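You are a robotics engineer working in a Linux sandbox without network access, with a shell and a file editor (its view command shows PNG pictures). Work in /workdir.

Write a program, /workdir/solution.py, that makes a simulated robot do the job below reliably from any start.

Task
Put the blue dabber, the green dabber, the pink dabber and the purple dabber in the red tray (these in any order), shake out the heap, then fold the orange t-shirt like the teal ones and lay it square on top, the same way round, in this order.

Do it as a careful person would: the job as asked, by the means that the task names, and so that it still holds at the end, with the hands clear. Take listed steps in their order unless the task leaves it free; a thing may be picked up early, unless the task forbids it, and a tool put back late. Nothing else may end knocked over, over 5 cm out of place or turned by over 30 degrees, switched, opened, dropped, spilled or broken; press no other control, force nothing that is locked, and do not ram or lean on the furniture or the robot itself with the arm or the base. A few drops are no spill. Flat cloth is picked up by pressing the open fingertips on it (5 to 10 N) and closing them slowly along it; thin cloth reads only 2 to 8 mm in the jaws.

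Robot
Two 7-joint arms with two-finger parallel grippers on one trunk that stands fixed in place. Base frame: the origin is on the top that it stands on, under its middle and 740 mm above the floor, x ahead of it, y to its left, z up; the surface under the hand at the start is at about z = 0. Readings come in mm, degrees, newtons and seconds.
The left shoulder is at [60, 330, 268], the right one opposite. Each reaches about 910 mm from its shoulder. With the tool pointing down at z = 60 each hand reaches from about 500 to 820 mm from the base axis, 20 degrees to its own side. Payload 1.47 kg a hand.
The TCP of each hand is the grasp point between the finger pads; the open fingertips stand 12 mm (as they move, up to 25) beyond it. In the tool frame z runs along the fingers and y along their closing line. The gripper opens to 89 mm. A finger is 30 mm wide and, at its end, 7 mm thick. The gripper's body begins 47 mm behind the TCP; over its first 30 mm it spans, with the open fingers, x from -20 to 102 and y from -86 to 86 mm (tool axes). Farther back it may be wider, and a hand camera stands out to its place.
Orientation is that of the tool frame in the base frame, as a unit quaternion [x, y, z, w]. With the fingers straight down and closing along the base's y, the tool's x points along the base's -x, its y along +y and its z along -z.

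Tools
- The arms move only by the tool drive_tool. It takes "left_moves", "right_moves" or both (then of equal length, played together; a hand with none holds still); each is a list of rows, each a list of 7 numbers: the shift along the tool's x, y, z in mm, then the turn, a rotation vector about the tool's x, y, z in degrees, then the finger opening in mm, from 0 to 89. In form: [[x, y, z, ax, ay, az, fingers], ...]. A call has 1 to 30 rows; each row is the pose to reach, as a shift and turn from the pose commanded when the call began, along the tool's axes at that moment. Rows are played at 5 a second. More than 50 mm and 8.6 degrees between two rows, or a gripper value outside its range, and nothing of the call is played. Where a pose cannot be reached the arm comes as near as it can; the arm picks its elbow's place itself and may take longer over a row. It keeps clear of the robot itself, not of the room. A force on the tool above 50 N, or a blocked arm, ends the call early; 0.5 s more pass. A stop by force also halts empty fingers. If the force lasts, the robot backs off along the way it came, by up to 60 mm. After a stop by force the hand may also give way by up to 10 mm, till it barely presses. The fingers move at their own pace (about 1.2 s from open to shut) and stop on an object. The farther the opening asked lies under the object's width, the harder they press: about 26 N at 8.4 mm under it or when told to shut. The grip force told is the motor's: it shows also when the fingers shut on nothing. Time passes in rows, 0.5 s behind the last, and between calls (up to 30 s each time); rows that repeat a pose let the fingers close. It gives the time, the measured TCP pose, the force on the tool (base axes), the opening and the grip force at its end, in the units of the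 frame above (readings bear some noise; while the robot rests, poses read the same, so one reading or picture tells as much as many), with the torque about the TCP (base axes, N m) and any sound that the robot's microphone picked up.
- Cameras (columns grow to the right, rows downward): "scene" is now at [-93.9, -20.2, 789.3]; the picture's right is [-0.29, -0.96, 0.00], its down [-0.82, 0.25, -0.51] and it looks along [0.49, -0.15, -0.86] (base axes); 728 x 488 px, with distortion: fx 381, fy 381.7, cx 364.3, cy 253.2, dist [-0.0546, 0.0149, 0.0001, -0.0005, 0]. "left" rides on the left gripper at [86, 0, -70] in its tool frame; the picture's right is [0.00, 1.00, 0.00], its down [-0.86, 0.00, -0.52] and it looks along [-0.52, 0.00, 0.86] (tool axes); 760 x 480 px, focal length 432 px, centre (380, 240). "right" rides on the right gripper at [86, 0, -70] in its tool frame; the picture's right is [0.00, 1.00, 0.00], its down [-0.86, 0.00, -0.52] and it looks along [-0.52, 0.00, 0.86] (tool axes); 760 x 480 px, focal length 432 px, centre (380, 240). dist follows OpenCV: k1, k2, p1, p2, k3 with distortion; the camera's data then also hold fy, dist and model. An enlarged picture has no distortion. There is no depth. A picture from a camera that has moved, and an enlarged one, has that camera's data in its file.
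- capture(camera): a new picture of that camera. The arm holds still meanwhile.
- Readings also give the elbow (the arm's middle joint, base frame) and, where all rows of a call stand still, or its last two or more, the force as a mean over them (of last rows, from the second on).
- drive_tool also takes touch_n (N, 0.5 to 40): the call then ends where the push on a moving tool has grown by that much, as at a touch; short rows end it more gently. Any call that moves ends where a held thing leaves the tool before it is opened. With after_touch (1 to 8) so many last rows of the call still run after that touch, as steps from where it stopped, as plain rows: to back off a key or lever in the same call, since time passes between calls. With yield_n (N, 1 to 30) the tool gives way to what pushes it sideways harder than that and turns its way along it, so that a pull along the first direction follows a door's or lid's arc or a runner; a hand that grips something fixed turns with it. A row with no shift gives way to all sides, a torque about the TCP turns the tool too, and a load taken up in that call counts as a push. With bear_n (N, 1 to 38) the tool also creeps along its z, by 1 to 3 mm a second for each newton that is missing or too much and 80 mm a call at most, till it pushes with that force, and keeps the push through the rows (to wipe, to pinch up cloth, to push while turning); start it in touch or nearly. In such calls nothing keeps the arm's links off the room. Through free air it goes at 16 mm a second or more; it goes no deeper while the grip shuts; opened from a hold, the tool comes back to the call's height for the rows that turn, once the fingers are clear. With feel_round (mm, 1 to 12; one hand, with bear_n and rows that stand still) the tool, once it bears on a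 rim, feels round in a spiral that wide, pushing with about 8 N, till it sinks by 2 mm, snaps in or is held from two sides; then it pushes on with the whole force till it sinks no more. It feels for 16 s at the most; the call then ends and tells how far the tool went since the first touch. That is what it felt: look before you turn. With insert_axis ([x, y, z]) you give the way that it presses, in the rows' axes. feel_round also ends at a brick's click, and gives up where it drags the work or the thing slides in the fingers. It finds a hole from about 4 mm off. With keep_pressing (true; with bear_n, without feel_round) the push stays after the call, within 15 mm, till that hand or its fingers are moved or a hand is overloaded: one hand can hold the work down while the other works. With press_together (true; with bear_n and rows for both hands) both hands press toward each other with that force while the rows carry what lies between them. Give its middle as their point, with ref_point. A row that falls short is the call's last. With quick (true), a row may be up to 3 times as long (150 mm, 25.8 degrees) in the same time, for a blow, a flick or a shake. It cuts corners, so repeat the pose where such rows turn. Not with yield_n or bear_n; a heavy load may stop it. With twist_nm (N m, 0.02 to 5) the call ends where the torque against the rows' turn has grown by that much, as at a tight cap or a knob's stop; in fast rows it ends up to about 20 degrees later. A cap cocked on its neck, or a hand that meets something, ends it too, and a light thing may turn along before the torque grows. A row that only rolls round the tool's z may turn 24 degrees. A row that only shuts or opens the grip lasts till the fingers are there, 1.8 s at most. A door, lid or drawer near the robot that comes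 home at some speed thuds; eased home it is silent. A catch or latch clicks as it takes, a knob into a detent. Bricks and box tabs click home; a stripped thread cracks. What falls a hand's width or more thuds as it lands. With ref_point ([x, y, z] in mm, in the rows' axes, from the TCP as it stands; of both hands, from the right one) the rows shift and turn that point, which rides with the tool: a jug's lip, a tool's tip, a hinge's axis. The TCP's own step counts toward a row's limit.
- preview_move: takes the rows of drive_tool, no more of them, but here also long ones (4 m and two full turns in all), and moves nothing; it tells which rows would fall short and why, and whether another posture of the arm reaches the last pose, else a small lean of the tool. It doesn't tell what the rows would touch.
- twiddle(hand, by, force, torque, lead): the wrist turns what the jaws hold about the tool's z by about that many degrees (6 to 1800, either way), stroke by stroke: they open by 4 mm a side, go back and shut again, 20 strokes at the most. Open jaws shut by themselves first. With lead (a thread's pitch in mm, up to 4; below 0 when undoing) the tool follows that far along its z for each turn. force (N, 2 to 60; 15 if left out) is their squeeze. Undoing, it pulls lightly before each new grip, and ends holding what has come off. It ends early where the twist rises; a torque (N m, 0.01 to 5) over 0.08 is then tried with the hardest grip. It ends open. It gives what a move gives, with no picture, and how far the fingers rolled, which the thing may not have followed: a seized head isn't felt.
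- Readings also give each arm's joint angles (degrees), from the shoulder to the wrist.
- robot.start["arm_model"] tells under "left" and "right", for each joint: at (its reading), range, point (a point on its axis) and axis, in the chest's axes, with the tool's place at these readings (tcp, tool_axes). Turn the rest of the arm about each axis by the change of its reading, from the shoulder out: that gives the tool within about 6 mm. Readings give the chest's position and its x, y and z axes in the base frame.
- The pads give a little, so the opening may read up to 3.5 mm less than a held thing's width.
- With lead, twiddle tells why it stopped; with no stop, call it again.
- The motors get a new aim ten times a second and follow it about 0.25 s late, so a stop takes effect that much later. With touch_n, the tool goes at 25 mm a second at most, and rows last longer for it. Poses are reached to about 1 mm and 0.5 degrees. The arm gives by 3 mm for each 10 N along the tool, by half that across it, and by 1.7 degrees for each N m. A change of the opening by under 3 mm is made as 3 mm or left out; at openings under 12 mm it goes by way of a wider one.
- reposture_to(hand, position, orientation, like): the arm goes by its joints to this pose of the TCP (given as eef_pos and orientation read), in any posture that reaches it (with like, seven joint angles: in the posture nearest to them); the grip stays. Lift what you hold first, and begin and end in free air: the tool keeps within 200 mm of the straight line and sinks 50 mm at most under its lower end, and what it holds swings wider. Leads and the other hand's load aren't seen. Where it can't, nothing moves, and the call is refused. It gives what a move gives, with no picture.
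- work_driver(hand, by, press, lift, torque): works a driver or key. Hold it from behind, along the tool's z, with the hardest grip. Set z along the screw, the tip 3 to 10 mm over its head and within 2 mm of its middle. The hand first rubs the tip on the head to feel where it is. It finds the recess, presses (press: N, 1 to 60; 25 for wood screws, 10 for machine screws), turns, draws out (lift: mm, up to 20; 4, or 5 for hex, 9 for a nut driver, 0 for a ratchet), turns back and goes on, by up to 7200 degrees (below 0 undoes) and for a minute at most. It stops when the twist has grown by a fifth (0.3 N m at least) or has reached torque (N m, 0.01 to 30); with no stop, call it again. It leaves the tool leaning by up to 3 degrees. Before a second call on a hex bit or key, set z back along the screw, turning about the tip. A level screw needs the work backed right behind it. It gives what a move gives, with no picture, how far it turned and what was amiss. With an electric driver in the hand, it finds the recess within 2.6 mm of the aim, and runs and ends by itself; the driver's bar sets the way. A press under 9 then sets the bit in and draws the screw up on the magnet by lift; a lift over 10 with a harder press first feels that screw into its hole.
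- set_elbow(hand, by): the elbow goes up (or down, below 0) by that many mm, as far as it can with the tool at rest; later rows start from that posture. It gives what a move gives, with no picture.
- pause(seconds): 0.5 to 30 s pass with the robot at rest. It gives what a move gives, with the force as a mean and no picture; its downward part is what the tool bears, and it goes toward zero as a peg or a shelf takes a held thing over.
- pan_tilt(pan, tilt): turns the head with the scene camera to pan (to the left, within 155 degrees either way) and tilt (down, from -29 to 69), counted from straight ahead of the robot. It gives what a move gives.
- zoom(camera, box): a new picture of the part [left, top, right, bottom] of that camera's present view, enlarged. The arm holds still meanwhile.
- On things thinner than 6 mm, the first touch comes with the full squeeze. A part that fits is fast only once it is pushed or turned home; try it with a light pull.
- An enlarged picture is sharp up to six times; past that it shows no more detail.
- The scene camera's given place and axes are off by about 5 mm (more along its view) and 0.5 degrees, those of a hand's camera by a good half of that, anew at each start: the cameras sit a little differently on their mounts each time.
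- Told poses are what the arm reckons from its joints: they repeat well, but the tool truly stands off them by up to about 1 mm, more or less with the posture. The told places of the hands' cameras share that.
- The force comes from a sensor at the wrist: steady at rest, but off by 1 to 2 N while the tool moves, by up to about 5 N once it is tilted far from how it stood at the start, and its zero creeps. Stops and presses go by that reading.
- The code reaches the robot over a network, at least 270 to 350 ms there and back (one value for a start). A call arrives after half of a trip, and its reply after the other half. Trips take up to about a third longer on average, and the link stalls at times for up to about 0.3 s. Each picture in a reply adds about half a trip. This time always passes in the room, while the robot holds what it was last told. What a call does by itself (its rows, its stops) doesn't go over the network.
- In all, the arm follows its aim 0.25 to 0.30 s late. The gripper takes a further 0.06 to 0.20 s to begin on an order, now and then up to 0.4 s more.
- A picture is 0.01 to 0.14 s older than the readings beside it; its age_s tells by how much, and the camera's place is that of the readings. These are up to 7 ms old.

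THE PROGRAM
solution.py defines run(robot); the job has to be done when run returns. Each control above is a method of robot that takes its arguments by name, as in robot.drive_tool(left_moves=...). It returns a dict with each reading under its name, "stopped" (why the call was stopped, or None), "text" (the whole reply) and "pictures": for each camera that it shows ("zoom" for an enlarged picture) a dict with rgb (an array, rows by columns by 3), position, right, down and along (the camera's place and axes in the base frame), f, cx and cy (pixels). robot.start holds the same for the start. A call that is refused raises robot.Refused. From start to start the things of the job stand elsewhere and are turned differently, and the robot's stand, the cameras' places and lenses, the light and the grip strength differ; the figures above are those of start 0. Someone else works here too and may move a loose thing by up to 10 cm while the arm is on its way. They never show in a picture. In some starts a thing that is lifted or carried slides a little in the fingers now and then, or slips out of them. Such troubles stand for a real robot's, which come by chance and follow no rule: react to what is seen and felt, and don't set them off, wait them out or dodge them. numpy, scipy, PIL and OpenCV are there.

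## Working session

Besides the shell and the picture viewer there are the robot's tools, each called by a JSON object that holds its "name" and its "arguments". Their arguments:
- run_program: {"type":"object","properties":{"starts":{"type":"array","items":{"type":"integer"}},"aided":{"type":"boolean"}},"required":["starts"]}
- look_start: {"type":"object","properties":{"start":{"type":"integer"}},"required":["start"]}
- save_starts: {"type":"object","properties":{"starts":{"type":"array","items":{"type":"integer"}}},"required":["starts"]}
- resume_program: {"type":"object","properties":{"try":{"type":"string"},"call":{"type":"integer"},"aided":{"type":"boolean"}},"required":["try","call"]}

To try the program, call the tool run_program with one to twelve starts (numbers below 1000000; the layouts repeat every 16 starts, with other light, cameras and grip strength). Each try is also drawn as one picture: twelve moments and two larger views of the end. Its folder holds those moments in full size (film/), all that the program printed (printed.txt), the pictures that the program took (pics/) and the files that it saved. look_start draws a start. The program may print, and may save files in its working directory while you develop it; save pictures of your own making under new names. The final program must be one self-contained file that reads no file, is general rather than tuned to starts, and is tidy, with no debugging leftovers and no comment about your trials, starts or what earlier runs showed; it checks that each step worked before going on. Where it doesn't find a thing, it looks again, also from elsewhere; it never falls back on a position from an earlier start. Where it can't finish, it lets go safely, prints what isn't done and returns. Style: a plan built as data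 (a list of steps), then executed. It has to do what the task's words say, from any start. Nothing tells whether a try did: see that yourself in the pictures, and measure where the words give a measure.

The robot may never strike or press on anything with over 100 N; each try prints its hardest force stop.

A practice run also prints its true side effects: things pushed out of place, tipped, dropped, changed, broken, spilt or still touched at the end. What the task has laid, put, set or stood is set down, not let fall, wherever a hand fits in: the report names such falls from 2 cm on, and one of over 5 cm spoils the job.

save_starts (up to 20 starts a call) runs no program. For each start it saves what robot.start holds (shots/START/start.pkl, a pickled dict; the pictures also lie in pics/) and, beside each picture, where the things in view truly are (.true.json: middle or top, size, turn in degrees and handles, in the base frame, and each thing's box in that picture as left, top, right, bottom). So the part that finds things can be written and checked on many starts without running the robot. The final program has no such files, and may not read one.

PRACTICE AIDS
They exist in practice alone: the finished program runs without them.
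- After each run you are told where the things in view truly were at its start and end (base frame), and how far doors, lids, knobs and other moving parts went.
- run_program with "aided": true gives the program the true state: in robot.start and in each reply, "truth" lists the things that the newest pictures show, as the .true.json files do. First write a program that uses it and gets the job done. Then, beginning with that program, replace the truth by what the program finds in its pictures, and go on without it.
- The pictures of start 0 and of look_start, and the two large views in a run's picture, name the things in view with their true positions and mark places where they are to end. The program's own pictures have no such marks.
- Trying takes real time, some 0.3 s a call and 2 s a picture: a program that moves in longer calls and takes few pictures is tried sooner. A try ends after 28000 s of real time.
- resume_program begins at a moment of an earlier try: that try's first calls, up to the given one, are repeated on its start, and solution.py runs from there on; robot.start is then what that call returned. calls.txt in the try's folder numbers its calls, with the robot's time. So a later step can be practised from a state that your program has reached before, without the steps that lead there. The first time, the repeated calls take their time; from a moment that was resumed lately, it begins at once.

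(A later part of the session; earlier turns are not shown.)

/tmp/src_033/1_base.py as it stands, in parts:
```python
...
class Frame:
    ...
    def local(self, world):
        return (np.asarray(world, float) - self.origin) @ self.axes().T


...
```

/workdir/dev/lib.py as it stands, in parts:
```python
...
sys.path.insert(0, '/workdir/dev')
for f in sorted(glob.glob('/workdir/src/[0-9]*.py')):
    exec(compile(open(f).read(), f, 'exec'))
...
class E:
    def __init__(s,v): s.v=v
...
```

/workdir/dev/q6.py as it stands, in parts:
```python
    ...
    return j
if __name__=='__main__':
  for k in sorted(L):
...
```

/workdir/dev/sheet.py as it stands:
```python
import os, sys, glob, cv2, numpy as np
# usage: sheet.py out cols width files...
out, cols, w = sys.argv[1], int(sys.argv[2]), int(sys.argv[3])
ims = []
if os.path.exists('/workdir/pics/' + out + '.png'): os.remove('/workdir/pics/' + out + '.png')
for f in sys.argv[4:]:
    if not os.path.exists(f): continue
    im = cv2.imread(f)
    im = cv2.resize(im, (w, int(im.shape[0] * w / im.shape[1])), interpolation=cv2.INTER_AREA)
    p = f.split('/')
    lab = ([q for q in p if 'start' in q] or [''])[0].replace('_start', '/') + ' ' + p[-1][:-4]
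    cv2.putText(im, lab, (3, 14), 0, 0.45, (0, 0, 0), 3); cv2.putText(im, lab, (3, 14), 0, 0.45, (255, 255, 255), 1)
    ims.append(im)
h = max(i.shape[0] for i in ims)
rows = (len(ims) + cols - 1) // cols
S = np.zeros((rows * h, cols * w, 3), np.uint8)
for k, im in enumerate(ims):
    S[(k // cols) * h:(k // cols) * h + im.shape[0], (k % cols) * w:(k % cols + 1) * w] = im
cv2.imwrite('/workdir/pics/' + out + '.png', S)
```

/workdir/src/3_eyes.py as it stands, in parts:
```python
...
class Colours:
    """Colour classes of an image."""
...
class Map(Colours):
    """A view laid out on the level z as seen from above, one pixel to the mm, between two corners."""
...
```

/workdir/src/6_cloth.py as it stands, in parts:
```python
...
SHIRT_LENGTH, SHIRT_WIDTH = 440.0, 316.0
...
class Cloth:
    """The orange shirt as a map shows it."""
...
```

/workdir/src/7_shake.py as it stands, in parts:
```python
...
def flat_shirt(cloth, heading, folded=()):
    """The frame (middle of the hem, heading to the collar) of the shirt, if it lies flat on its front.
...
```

View /workdir/pics/a.png

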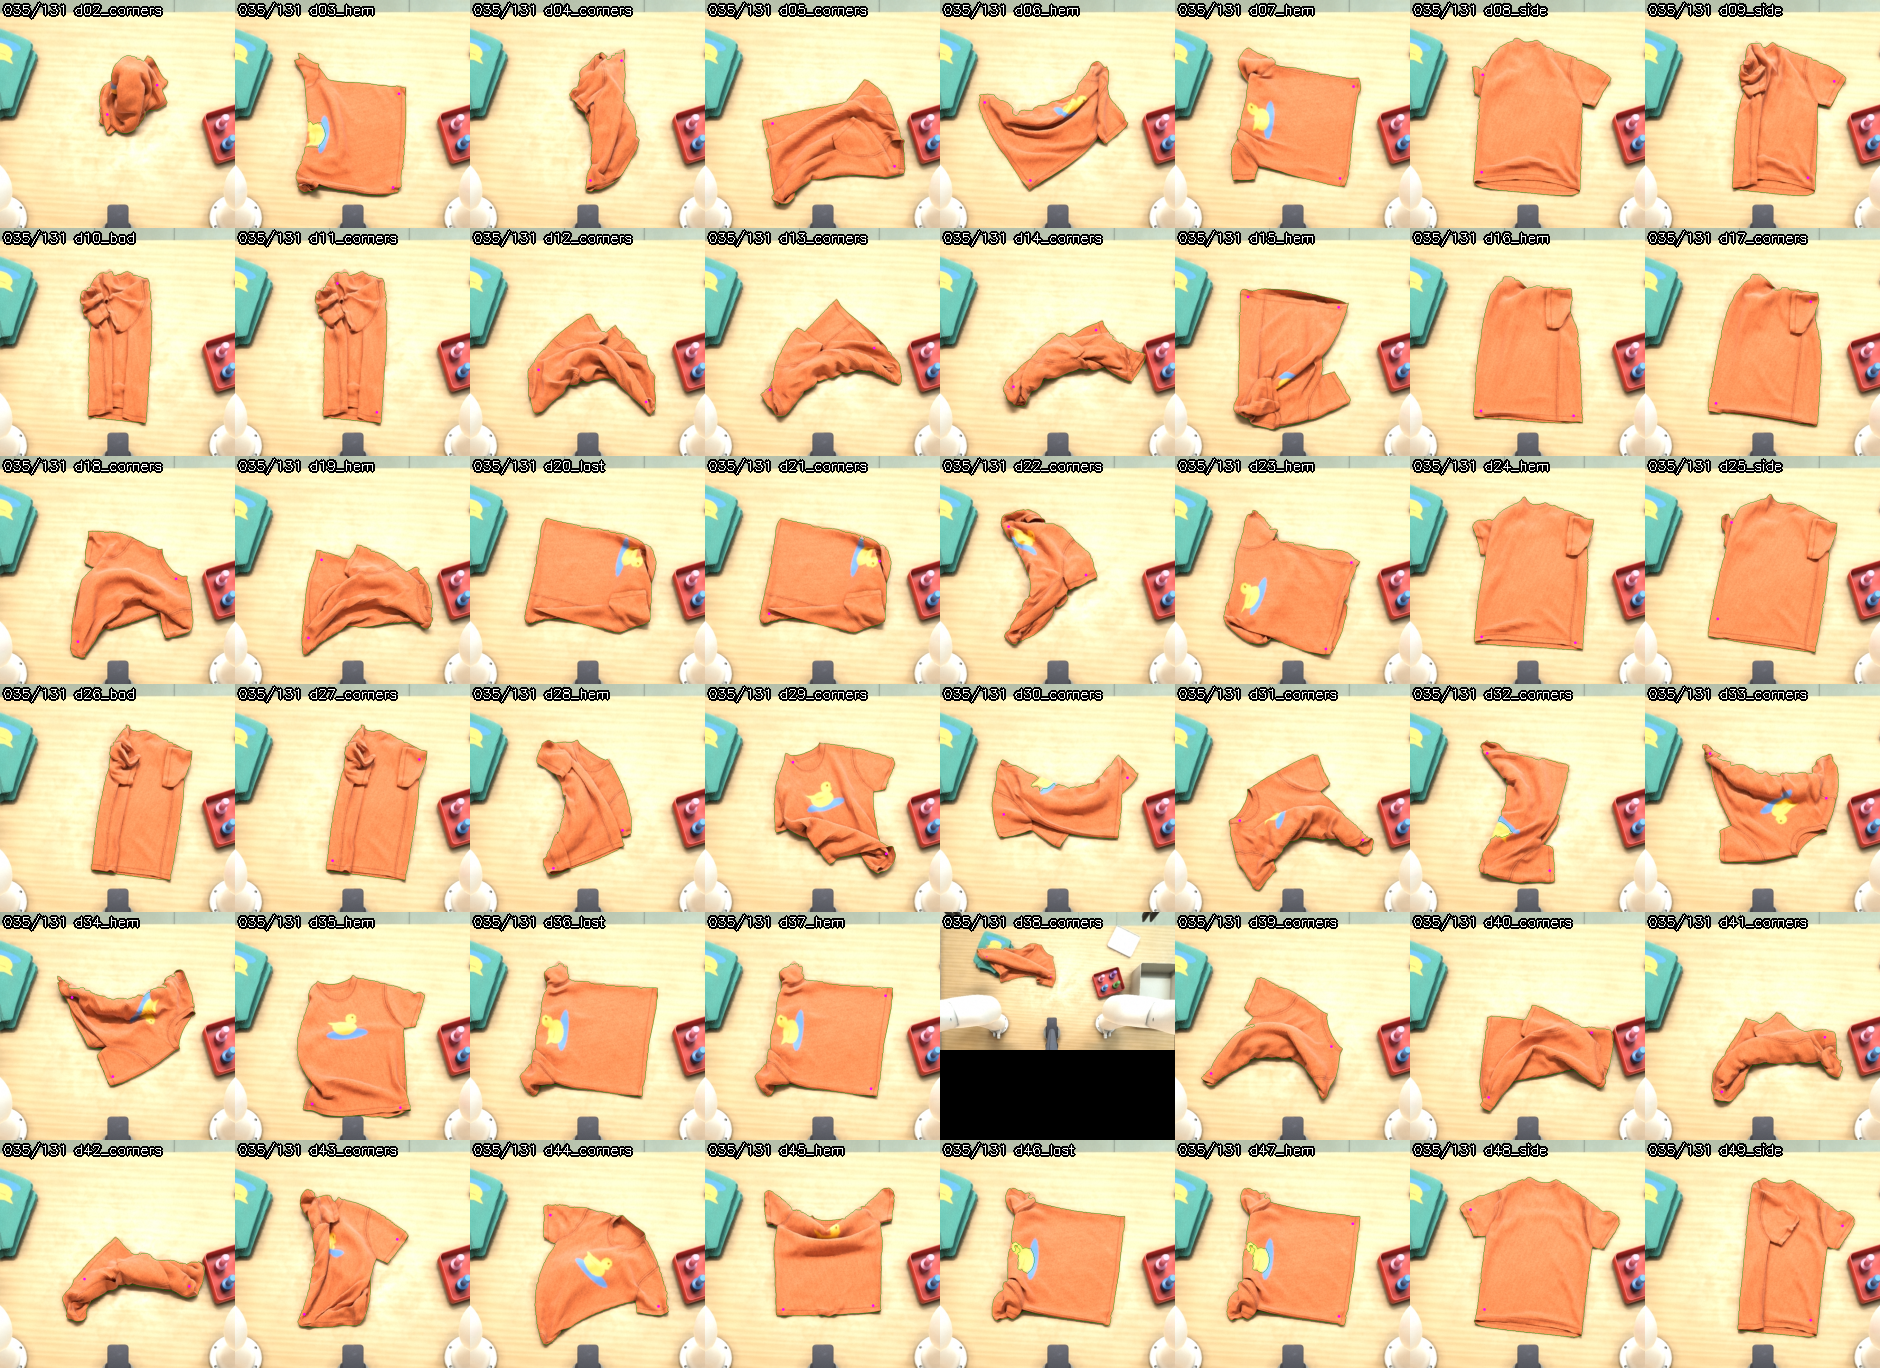

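```bash
cd /workdir; grep -c REFUSED runs/03[0-5]*/log.txt | grep -v ':0'; grep -h -B3 -A1 REFUSED runs/035_start131/log.txt | cut -c1-330 | head -12; echo; grep -h -B3 -A1 REFUSED runs/035_start134/log.txt | cut -c1-330 | head -6; echo OK cases; for d in runs/034* runs/035*; do awk '/STEP fold the shirt in half/{f=1} f&&/repos pinch/{print; n++; if(n==2){exit}}' $d/log.txt | sed 's/.*|//' | tr '\n' ' '; echo ${d##*/}; done
```

```text
runs/034_start112/log.txt:1
runs/034_start119/log.txt:1
runs/034_start126/log.txt:1
runs/035_start130/log.txt:1
runs/035_start131/log.txt:12
runs/035_start134/log.txt:8
runs/035_start137/log.txt:3
    place (np.float64(115.78738387407925), Frame(origin=array([140., 0.]), heading=-6))
    heading -2.8425827617023742 268.56342428151345
#382 repos pinch t=726/2346 |l [142,129,144] w21.7 F[0,0,0] e[15,428] j2,-26 
#383 reposture_to REFUSED it found no way there; nothing moved
#384 drive pinch t=730/2349 |r [128,-126,144] w22.0 F[1,0,0] e[-65,-397] j32,-32 
--
    place (np.float64(115.62941429297311), Frame(origin=array([140., 0.]), heading=-6))
    heading -2.4520736003889283 255.1122365891667
#798 repos pinch t=1536/4960 |l [116,110,144] w22.0 F[-1,0,0] e[29,433] j2,-17 
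#799 reposture_to REFUSED it found no way there; nothing moved
#800 drive pinch t=1540/4963 |r [105,-132,143] w22.0 F[1,-2,-2] e[-69,-404] j35,-28 
--

    truth [[140, -6, 7], [131, 27, 16], [463, 28, 17], [499, -1, 17]] neck [562.0, 0.0, 2.0] open 0.49 top 43.0 mid [360.0, 0.0, 9.0] corners [[554, 63], [128, 92], [126, -71], [533, -88]]
    flat? [125.8 10.9] -2.8 hem 3 widths [165.3 166.2 170.4 172.2 172.2 172.3] top [-4.5 5.4 9.6] beyond [0.3 0.4]
#342 repos pinch t=652/2157 |l [134,71,145] w19.9 F[1,1,-1] e[20,435] j4,139 
#343 reposture_to REFUSED it found no way there; nothing moved
#344 drive pinch t=656/2160 |r [202,-124,177] w19.9 F[0,0,0] e[-115,-317] j43,86 the right upper arm leant on something, up to 55 N / stopped in row 11 (right hand): the arm was blocked (upper arm on something outside); the commanded pose is now the measured one
--
OK cases
l [90,61,145] w20.0 F[0,0,0] e[36,452] j4,146  r [70,-61,145] w19.6 F[-1,0,0] e[44,-456] j4,161  034_start112
l [103,64,145] w19.9 F[0,0,0] e[29,452] j4,143  r [92,-61,144] w20.3 F[0,0,0] e[34,-451] j4,156  034_start113
l [143,58,144] w20.4 F[1,0,0] e[20,429] j4,142  r [135,-81,145] w19.6 F[0,0,0] e[9,-460] j3,140  034_start116
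l [123,81,145] w20.1 F[0,0,0] e[16,466] j3,129  r [86,-41,146] w19.7 F[0,0,0] e[41,-429] j4,168  034_start117
l [154,52,145] w20.4 F[0,0,0] e[31,423] j-1,138  r [140,-74,145] w20.4 F[0,0,0] e[18,-432] j3,144  034_start118
l [150,106,145] w20.3 F[0,0,-1] e[0,472] j1,127  r [122,-22,145] w20.0 F[0,0,0] e[45,-399] j0,159  034_start119
l [131,69,145] w19.6 F[0,0,0] e[17,447] j4,131  r [104,-58,145] w19.6 F[0,0,0] e[30,-444] j4,161  034_start120
l [145,67,145] w20.3 F[0,0,0] e[15,439] j3,131  r [128,-57,144] w19.5 F[0,0,0] e[24,-435] j4,154  034_start121
034_start123
l [133,66,145] w19.5 F[0,0,0] e[18,444] j3,139  r [127,-62,145] w19.8 F[0,0,0] e[22,-442] j3,147  034_start124
l [197,98,145] w20.0 F[0,0,0] e[9,427] j-2,118  r [167,-22,146] w19.5 F[0,0,0] e[33,-384] j4,152  034_start126
l [209,80,145] w20.4 F[0,0,0] e[3,412] j3,113  r [180,-48,145] w19.6 F[0,0,0] e[25,-403] j2,152  034_start127
l [102,72,145] w20.0 F[1,0,0] e[27,463] j4,143  r [85,-58,145] w20.5 F[0,0,0] e[38,-449] j4,158  035_start128
l [110,67,145] w19.9 F[-1,0,0] e[26,454] j3,140  r [94,-62,145] w20.3 F[0,0,0] e[34,-452] j4,157  035_start129
l [109,71,146] w20.4 F[0,0,1] e[25,459] j3,141  r [93,-52,145] w20.0 F[0,0,0] e[36,-440] j4,158  035_start130
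l [550,49,175] w34.1 F[0,-1,0] e[193,255] j1,-43  r [136,-73,175] w34.1 F[0,0,0] e[20,-430] j4,145  035_start131
l [147,68,146] w19.6 F[1,0,0] e[14,440] j3,141  r [144,-67,144] w19.9 F[0,0,0] e[15,-439] j3,139  035_start132
035_start133
l [150,58,145] w19.9 F[0,0,0] e[19,426] j4,142  r [149,-71,146] w19.5 F[0,0,0] e[14,-433] j3,138  035_start134
l [111,89,144] w19.6 F[0,0,-1] e[17,479] j4,136  r [94,-41,145] w19.6 F[0,0,0] e[38,-428] j4,161  035_start136
l [153,66,175] w33.9 F[0,0,0] e[15,450] j1,-52  r [504,-154,176] w34.3 F[0,1,-1] e[131,-302] j2,-36  035_start137
l [147,66,145] w20.3 F[0,-1,0] e[16,435] j3,138  r [143,-65,145] w20.0 F[0,0,0] e[16,-437] j4,144  035_start138
l [150,50,145] w20.3 F[0,0,0] e[24,417] j3,142  r [150,-81,145] w20.3 F[0,0,0] e[14,-432] j3,136  035_start139
l [124,64,145] w20.0 F[0,0,0] e[22,445] j4,133  r [93,-61,145] w20.4 F[0,0,0] e[34,-451] j4,163  035_start141
```

```bash
cd /workdir; python3 dev/sheet.py a 8 235 $(for d in runs/033* runs/034* runs/035_start{128,129,132,134,136,138,139,141}; do ls $d/d0*_side.png 2>/dev/null | head -1; done) runs/035_start136/d05_bad.png
```

```text
(no output)
```

View /workdir/pics/a.png

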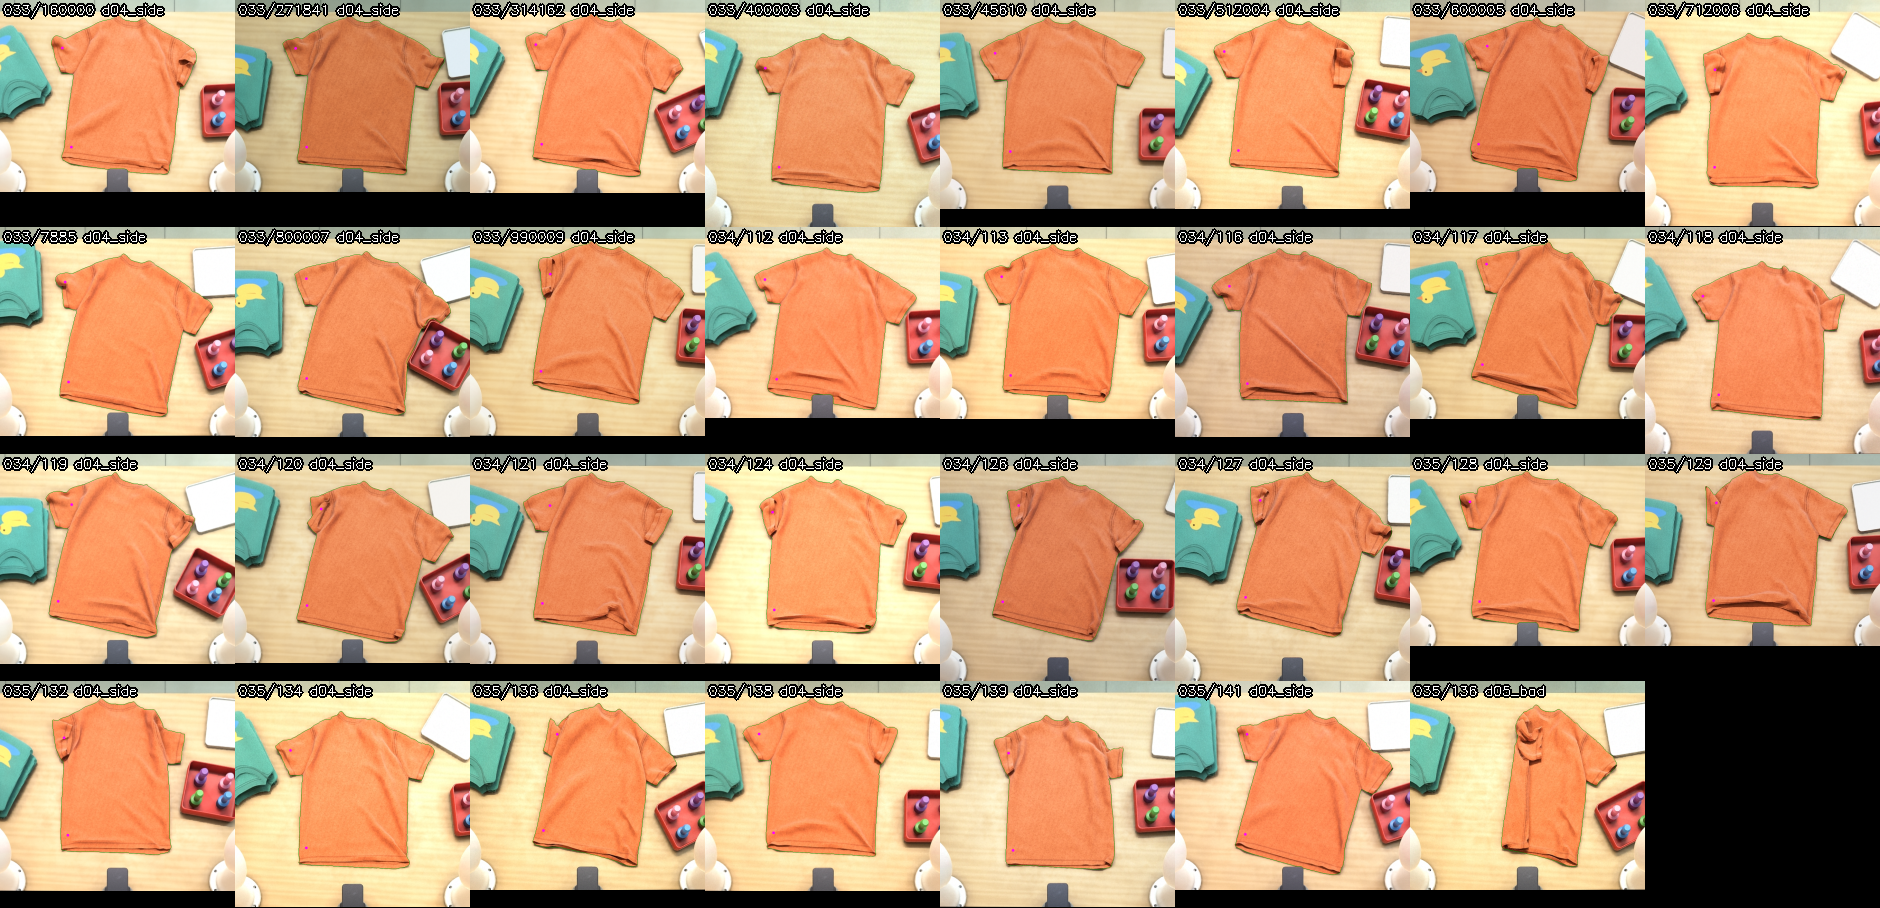

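```bash
cd /workdir; cat dev/lib.py | head -40; cat > dev/q13.py <<'EOF'
import glob, re, os, cv2, numpy as np
src = "".join(open(f).read() for f in sorted(glob.glob("/workdir/src/[0-9]*.py")))
def note(*a): pass
def draw(*a, **k): pass
exec(src)
def fake(path):
    m = Map.__new__(Map); rgb = np.ascontiguousarray(cv2.imread(path)[..., ::-1])
    Colours.__init__(m, rgb); m.low = np.array([30., -340]); m.high = m.low + rgb.shape[:2]; m.z = 4; m.eye = np.array([-94, -20, 789.])
    return m
if __name__ == "__main__":
  for p in sorted(glob.glob("/workdir/runs/03[2-5]*/d*_side.png")):
    c = Cloth(fake(p))
    if len(c.points) < 122000: continue
    f = flat_shirt(c, -5)
    if not f: print(p[14:], "notflat"); continue
    L = f.local(c.points)
    collar = np.percentile(L[L[:, 0] > L[:, 0].max() - 26, 1], [1, 99]).mean()
    n = int(os.path.basename(p)[1:].split("_")[0])
    nxt = [os.path.basename(g)[:-4].split("_")[1][:4] for k in range(1, 7) for g in glob.glob(os.path.dirname(p) + f"/d{n+k:02d}_*")]
    print(p[14:-9].replace("_start", "/").ljust(16), "area", [int((s * L[:, 1] > SHIRT_WIDTH / 2).sum() / 100) for s in (1, -1)], "reach", [int((s * L[:, 1]).max() - SHIRT_WIDTH / 2) for s in (1, -1)], "col", int(collar), "BAD" if "bad" in nxt else "redo" if "corn" in nxt else "")
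EOF
python3 dev/q13.py
```

```text
# loads the src modules for offline tests
import glob, json, os, sys, cv2, numpy as np
sys.path.insert(0, '/workdir/dev')
for f in sorted(glob.glob('/workdir/src/[0-9]*.py')):
    exec(compile(open(f).read(), f, 'exec'))
from vis0 import load, save, top
np.set_printoptions(suppress=True, precision=1, linewidth=220)
QUIET = [False]
def note(*x):
    if not QUIET[0]: print("   ", *x)
DRAWN = []
def draw(name, m, mask=None, lines=(), dots=(), text=""):
    im = np.ascontiguousarray(m.rgb[..., ::-1])
    if mask is not None:
        cs, _ = cv2.findContours(mask.astype(np.uint8), cv2.RETR_LIST, cv2.CHAIN_APPROX_NONE)
        cv2.drawContours(im, cs, -1, (0, 160, 0), 1)
    for l in lines:
        cv2.polylines(im, [np.round((m.high - np.array(l))[:, ::-1]).astype(np.int32)], True, (255, 0, 0), 1)
    for k, d in enumerate(dots):
        cv2.circle(im, tuple(int(v) for v in (m.high - d)[::-1]), 4, (255, 0, 255) if k else (0, 0, 0), -1)
    cv2.putText(im, text, (3, im.shape[0] - 8), 0, 0.6, (0, 0, 0), 2)
    DRAWN.append(im)
def sheet(name, cols, w, ims=None):
    ims = [cv2.resize(i, (w, int(i.shape[0] * w / i.shape[1])), interpolation=cv2.INTER_AREA) for i in (ims or DRAWN)]
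    h = max(i.shape[0] for i in ims); rows = (len(ims) + cols - 1) // cols
    S = np.zeros((rows * h, cols * w, 3), np.uint8)
    for k, im in enumerate(ims): S[(k // cols) * h:(k // cols) * h + im.shape[0], (k % cols) * w:(k % cols + 1) * w] = im
    cv2.imwrite(f'/workdir/pics/{name}.png', S); DRAWN.clear()
def truth(n):
    out = {}
    for f in glob.glob(f'/workdir/shots/{n % 16}/pics/*.true.json'):
        for o in json.load(open(f))['things']: out[o['name']] = o
    return out
import pickle
PILES={0:(365,315,118),1:(332,339,80),2:(381,364,62),3:(475,351,69),4:(369,358,62),5:(349,259,102),6:(448,339,116),7:(381,295,89),8:(436,324,74),9:(402,303,69),12:(433,380,67),14:(442,321,91)}
def run_views(d, kind='zoom'):
    fix, fe = pickle.load(open(glob.glob(f'/workdir/runs/{d}/k*_fix.pkl')[0],'rb'))
    return [(f, fix, fe) for f in sorted(glob.glob(f'/workdir/runs/{d}/pics/*{kind}.png'))]
class E:
    def __init__(s,v): s.v=v
032/100/d04      area [68, 55] reach [78, 63] col 23 
032/101/d04      area [25, 12] reach [36, 17] col 15 
032/102/d04      area [31, 61] reach [36, 70] col 13 
032/105/d04      area [70, 30] reach [81, 38] col 8 
032/106/d04      area [68, 47] reach [80, 57] col 20 
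032/107/d04      area [77, 61] reach [84, 68] col 10 
032/108/d04      area [71, 59] reach [80, 71] col 10 
032/111/d04      area [29, 54] reach [40, 66] col 10 
032/96/d04       area [55, 47] reach [74, 58] col 14 
032/97/d04       area [64, 28] reach [78, 38] col 14 
032/98/d04       area [69, 64] reach [82, 70] col 11 
032/99/d04       area [17, 61] reach [26, 69] col 7 
033/160000/d04   area [59, 26] reach [70, 32] col 11 
033/271841/d04   area [63, 60] reach [77, 72] col 15 BAD
033/314162/d04   area [58, 63] reach [72, 72] col 11 
033/400003/d04   area [61, 60] reach [73, 70] col 7 
033/45610/d04    area [73, 68] reach [82, 76] col 12 
033/512004/d04   area [65, 7] reach [75, 11] col 12 
033/600005/d04   area [61, 15] reach [80, 16] col 18 
033/712006/d04   area [23, 60] reach [26, 70] col 7 
033/7885/d04     area [56, 63] reach [73, 69] col 11 
033/800007/d04   area [60, 50] reach [71, 73] col 6 
033/990009/d04   area [27, 70] reach [36, 75] col 9 
034/112/d04      area [60, 61] reach [77, 74] col 15 redo
034/112/d14      area [58, 30] reach [72, 44] col 2 
034/113/d04      area [72, 62] reach [85, 73] col 16 redo
034/113/d16      area [61, 43] reach [70, 62] col -4 
034/116/d04      area [56, 61] reach [74, 67] col 10 redo
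034_start117/d04_side.png notflat
034/117/d14      area [54, 20] reach [66, 30] col -5 
034/118/d04      area [63, 35] reach [77, 43] col 16 redo
034/118/d19      area [34, 24] reach [37, 36] col 7 
034/119/d04      area [57, 31] reach [73, 41] col 13 redo
034/119/d15      area [68, 23] reach [80, 24] col -1 
034/120/d04      area [32, 62] reach [40, 69] col 15 redo
034/120/d13      area [58, 37] reach [72, 40] col 10 
034/121/d04      area [65, 20] reach [78, 32] col 15 redo
034/121/d13      area [32, 21] reach [28, 36] col 16 
034/124/d04      area [30, 59] reach [39, 66] col 13 redo
034/124/d14      area [51, 50] reach [67, 63] col 24 
034/126/d04      area [27, 28] reach [43, 43] col 16 redo
034/126/d18      area [0, 18] reach [-4, 34] col -22 BAD
034/127/d04      area [34, 56] reach [44, 64] col 10 redo
034/127/d13      area [69, 46] reach [77, 55] col 5 
035/128/d04      area [65, 61] reach [74, 69] col 10 
035/129/d04      area [20, 55] reach [28, 67] col 12 BAD
035/129/d11      area [31, 9] reach [30, 15] col 9 
035/130/d05      area [36, 30] reach [55, 42] col 6 BAD
035/130/d31      area [27, 59] reach [32, 69] col 1 
035_start131/d08_side.png notflat
035/131/d124     area [55, 51] reach [69, 63] col 0 
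035_start131/d25_side.png notflat
035/131/d48      area [65, 54] reach [78, 63] col 5 redo
035/131/d77      area [21, 40] reach [34, 51] col -10 redo
035/132/d04      area [20, 31] reach [25, 38] col 9 redo
035/132/d17      area [42, 58] reach [55, 72] col 18 
035/134/d04      area [57, 56] reach [73, 66] col 15 redo
035/134/d15      area [60, 18] reach [71, 25] col -1 redo
035/134/d76      area [62, 65] reach [75, 77] col 4 redo
035/134/d90      area [68, 61] reach [78, 77] col 9 redo
035_start136/d04_side.png notflat
035/136/d10      area [32, 29] reach [37, 41] col 5 redo
035/136/d25      area [23, 29] reach [43, 45] col 10 
035/137/d18      area [42, 28] reach [49, 32] col 19 BAD
035/137/d42      area [41, 20] reach [56, 32] col -9 BAD
035/137/d53      area [72, 63] reach [82, 76] col 4 
035/138/d04      area [71, 32] reach [84, 42] col 9 redo
035/138/d14      area [45, 27] reach [63, 39] col 10 
035/139/d04      area [15, 19] reach [28, 25] col 9 
035/141/d04      area [61, 61] reach [76, 68] col 8 
```

```bash
cd /workdir; for r in 034_start112 034_start119 035_start130 035_start137; do grep -h -B1 -A1 REFUSED runs/$r/log.txt | grep -v REFUSED | cut -c1-110; done; grep -B3 "a hand fell short" runs/035_start130/log.txt runs/035_start137/log.txt | cut -c1-420 | sed 's/^runs.035_start//; s/.log.txt//'
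```

```text
    creases {'left': np.float64(84.95447095681351), 'right': np.float64(85.29131664532682)}
#148 drive pinch t=257/787 |l [112,-152,147] w19.6 F[0,0,0] e[145,241] j63,93 left hand out of reach, approach
#364 repos pinch t=695/2808 |l [372,35,145] w25.5 F[0,-1,0] e[77,309] j7,122 
#366 drive pinch t=699/2814 |r [343,-72,145] w26.0 F[0,0,0] e[-19,-259] j61,135 
    creases {'left': np.float64(92.22650196866407), 'right': np.float64(95.25918531222715)}
#718 drive pinch t=1371/4206 |l [114,-151,145] w20.4 F[0,0,1] e[152,242] j66,90 left hand out of reach, approa
    pile [404.8 304.4] -21.49302368164058 43.42982094221107
#132 drive pinch t=224/616 |l [152,-112,176] w30.1 F[0,0,0] e[62,285] j41,-30 
--
#745 drive park t=1384/4818 |l [164,-204,141] w21.7 F[0,0,0] e[108,190] j14,75 |r [445,-245,142] w21.7 F[0,2,-
#747 drive park t=1389/4823 |r [430,-378,293] w21.7 F[0,2,-1] e[5,-336] j-6,-5 
--
#1158 drive park t=2155/6850 |l [167,-207,146] w22.4 F[0,0,-1] e[121,192] j23,77 |r [440,-247,146] w21.7 F[0,0
#1160 drive park t=2161/6854 |r [429,-380,296] w21.7 F[0,1,-1] e[5,-340] j-9,-5 
130-#191 drive pinch t=350/1032 |l [117,68,29] w42.0 F[0,-1,2] e[52,333] j7,139 
130-#192 drive pinch t=353/1057 |l [130,62,28] w3.2 F[-9,7,10] e[54,327] j7,138 
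130-#193 drive fold_in_half t=356/1089 |l [502,26,42] w3.2 F[2,1,1] e[198,203] j-12,129 |r [494,-90,49] w3.6 F[-3,-2,0] e[178,-228] j-18,132 
130:    SETBACK a hand fell short of its pose
--
137-#384 drive carry t=704/2474 |l [146,-25,469] w2.1 F[1,0,0] e[-49,302] j47,-35 |r [550,-28,470] w4.5 F[0,0,-1] e[178,-249] j-9,-60 
137-#385 set_e raise_elbows t=706/2481 |l [146,-25,469] w2.1 F[1,0,0] e[-1,335] j32,-24 left hand out of reach, approached as far as the arm can: row 1
137-#386 drive carry t=707/2489 |l [145,-96,426] w2.1 F[0,0,0] e[-17,346] j34,-24 |r [555,-122,417] w4.5 F[0,0,-1] e[180,-270] j-11,-69 left hand out of reach, approached as far as the arm can: row 4 (row 4: the arm would meet the other arm; short by 21.0 mm and 6.0 degrees)
137:    SETBACK a hand fell short of its pose
```

```bash
cd /workdir; grep -n -A3 "^ *193" runs/035_start130/calls.txt | cut -c1-300 | head; grep -A4 "^#193" runs/035_start130/log.txt | cut -c1-200; echo; for d in runs/03[45]*; do grep -m1 "drive fold_in_half" $d/log.txt | cut -d'|' -f2- | cut -c1-200; done; grep -h "out of reach" runs/03[2-5]*/log.txt | sed -E 's/^#[0-9]+ [a-z_]+ ([a-z_]+) .*(left|right) hand out of reach.*\(row [0-9]+: ([^;]*);.*/\1 \2 \3/' | sort | uniq -c | sort -rn | cut -c1-150 | head -20
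```

```text
193:193 356.4 s drive_tool
194-194 358.0 s drive_tool
195-195 359.6 s drive_tool
196-196 363.4 s reposture_to
#193 drive fold_in_half t=356/1089 |l [502,26,42] w3.2 F[2,1,1] e[198,203] j-12,129 |r [494,-90,49] w3.6 F[-3,-2,0] e[178,-228] j-18,132 
    SETBACK a hand fell short of its pose
#194 drive open_hands t=358/1100 |l [501,24,42] w30.0 F[0,0,1] e[194,204] j-13,129 |r [494,-90,49] w29.6 F[0,-1,0] e[178,-227] j-18,133 
#195 drive park t=360/1111 |l [500,25,144] w30.0 F[0,0,0] e[162,236] j-15,131 |r [494,-89,142] w29.6 F[0,-1,1] e[145,-260] j-21,137 
#196 repos park t=363/1115 |l [430,380,295] w30.0 F[0,-1,0] e[8,323] j-0,-8 

l [491,15,51] w2.4 F[2,4,1] e[186,202] j-14,129 |r [478,-99,51] w3.3 F[-3,-4,-1] e[165,-233] j-21,132 
l [504,22,49] w3.2 F[0,3,1] e[195,205] j-12,129 |r [493,-92,51] w3.6 F[0,-3,0] e[176,-230] j-18,132 
l [538,63,51] w2.4 F[1,0,1] e[207,214] j-14,130 |r [541,-65,50] w3.6 F[0,0,0] e[210,-214] j-14,126 
l [511,-28,50] w3.1 F[0,0,0] e[204,184] j-11,123 |r [482,-142,48] w4.1 F[0,0,0] e[167,-247] j-22,136 
l [549,22,48] w3.3 F[0,0,0] e[216,190] j-16,125 |r [543,-95,50] w3.7 F[0,0,0] e[207,-223] j-15,128 
l [546,22,51] w3.6 F[0,-1,0] e[217,198] j-12,120 |r [525,-96,49] w3.9 F[0,0,0] e[194,-217] j-20,133 
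l [523,-20,50] w3.1 F[0,0,1] e[211,186] j-11,124 |r [499,-135,52] w3.1 F[0,0,0] e[174,-242] j-21,133 
l [547,-5,48] w3.9 F[-1,2,2] e[223,189] j-11,124 |r [529,-118,48] w3.1 F[2,-2,0] e[197,-231] j-17,131 
l [536,40,49] w3.2 F[0,0,0] e[209,205] j-14,128 |r [529,-78,50] w2.6 F[0,0,0] e[202,-221] j-14,130 
l [591,6,50] w3.2 F[0,3,-1] e[245,187] j-11,118 |r [568,-105,48] w3.2 F[-1,-3,0] e[224,-224] j-14,134 
l [600,-32,48] w2.4 F[0,0,0] e[260,177] j-7,120 |r [570,-148,49] w3.2 F[0,0,0] e[219,-234] j-18,132 
l [502,30,48] w3.2 F[1,0,0] e[191,205] j-15,127 |r [490,-90,50] w3.9 F[0,0,1] e[176,-231] j-18,132 
l [502,14,48] w3.1 F[0,0,0] e[194,200] j-13,128 |r [489,-104,51] w4.7 F[0,0,1] e[172,-233] j-20,132 
l [502,26,42] w3.2 F[2,1,1] e[198,203] j-12,129 |r [494,-90,49] w3.6 F[-3,-2,0] e[178,-228] j-18,132 
l [546,16,51] w3.7 F[0,-1,-1] e[217,195] j-12,127 |r [535,-108,50] w4.0 F[0,0,0] e[201,-227] j-17,128 
l [549,67,51] w2.5 F[1,-1,0] e[213,214] j-14,128 |r [551,-59,47] w3.6 F[0,0,0] e[217,-209] j-14,126 
l [556,62,51] w2.7 F[0,1,0] e[218,211] j-13,128 |r [558,-58,49] w3.6 F[0,0,0] e[221,-209] j-13,126 
l [512,14,49] w3.5 F[0,1,0] e[198,198] j-13,124 |r [492,-106,49] w3.5 F[0,0,0] e[174,-233] j-20,134 
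l [539,4,50] w3.5 F[0,0,-1] e[215,193] j-11,126 |r [524,-117,50] w3.5 F[0,2,0] e[192,-232] j-18,130 
l [551,43,51] w3.2 F[0,0,0] e[217,205] j-13,127 |r [547,-78,49] w2.4 F[0,0,0] e[214,-220] j-13,129 
l [551,57,50] w3.9 F[1,0,0] e[215,210] j-14,130 |r [554,-67,47] w3.9 F[0,0,0] e[219,-213] j-13,125 
l [518,-24,49] w1.9 F[0,0,0] e[208,184] j-11,125 |r [495,-138,51] w4.1 F[0,0,0] e[173,-242] j-22,132 
      2 pinch left the arm would meet the other arm
      1 open_hands right the arm can't take that pose from this posture
      1 lay_on_pile right the arm is stretched
      1 carry left the arm would meet the other arm
      1 #980 set_e raise_elbows t=1818/5930 |l [331,154,466] w2.8 F[0,-1,-1] e[31,402] j-16,-139 left hand out of reach, approached as far as the arm 
      1 #98 set_e raise_elbows t=168/514 |l [128,-3,469] w4.0 F[1,0,-1] e[2,363] j22,-21 left hand out of reach, approached as far as the arm can: row
      1 #98 set_e raise_elbows t=163/480 |l [127,-3,470] w4.4 F[1,0,-1] e[6,367] j20,-20 left hand out of reach, approached as far as the arm can: row
      1 #976 set_e raise_elbows t=1886/5874 |l [331,160,467] w3.1 F[0,-1,0] e[33,410] j-18,-138 left hand out of reach, approached as far as the arm c
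      1 #97 set_e raise_elbows t=166/581 |l [149,-20,469] w4.3 F[0,0,0] e[6,343] j27,-23 left hand out of reach, approached as far as the arm can: row
      1 #969 set_e raise_elbows t=1864/5647 |l [135,0,469] w3.6 F[2,1,0] e[17,371] j15,-19 left hand out of reach, approached as far as the arm can: r
      1 #96 set_e raise_elbows t=155/381 |l [161,-17,470] w4.4 F[1,0,0] e[-6,334] j32,-36 left hand out of reach, approached as far as the arm can: ro
      1 #956 set_e raise_elbows t=1849/5786 |l [134,-15,470] w3.7 F[1,-1,0] e[21,358] j17,-18 left hand out of reach, approached as far as the arm can
      1 #95 set_e raise_elbows t=157/369 |l [140,-14,470] w4.7 F[1,0,-1] e[5,352] j24,-22 left hand out of reach, approached as far as the arm can: ro
      1 #936 set_e raise_elbows t=1742/5752 |l [330,79,547] w2.4 F[0,0,0] e[75,306] j20,-49 left hand out of reach, approached as far as the arm can: 
      1 #93 set_e raise_elbows t=161/544 |l [127,6,468] w4.5 F[0,0,-1] e[-24,359] j28,-26 left hand out of reach, approached as far as the arm can: ro
      1 #93 set_e raise_elbows t=161/506 |l [131,16,470] w4.4 F[1,0,-1] e[-11,377] j21,-23 left hand out of reach, approached as far as the arm can: r
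      1 #93 set_e raise_elbows t=161/470 |l [125,15,470] w3.9 F[1,0,0] e[-24,371] j25,-25 left hand out of reach, approached as far as the arm can: ro
      1 #93 set_e raise_elbows t=161/344 |l [132,-5,470] w4.3 F[1,0,0] e[-17,352] j30,-25 left hand out of reach, approached as far as the arm can: ro
      1 #93 set_e raise_elbows t=158/576 |l [159,-15,470] w4.5 F[1,0,0] e[5,344] j26,-33 left hand out of reach, approached as far as the arm can: row
      1 #93 set_e raise_elbows t=158/417 |l [148,-9,469] w4.5 F[1,0,0] e[13,357] j20,-22 left hand out of reach, approached as far as the arm can: row
```

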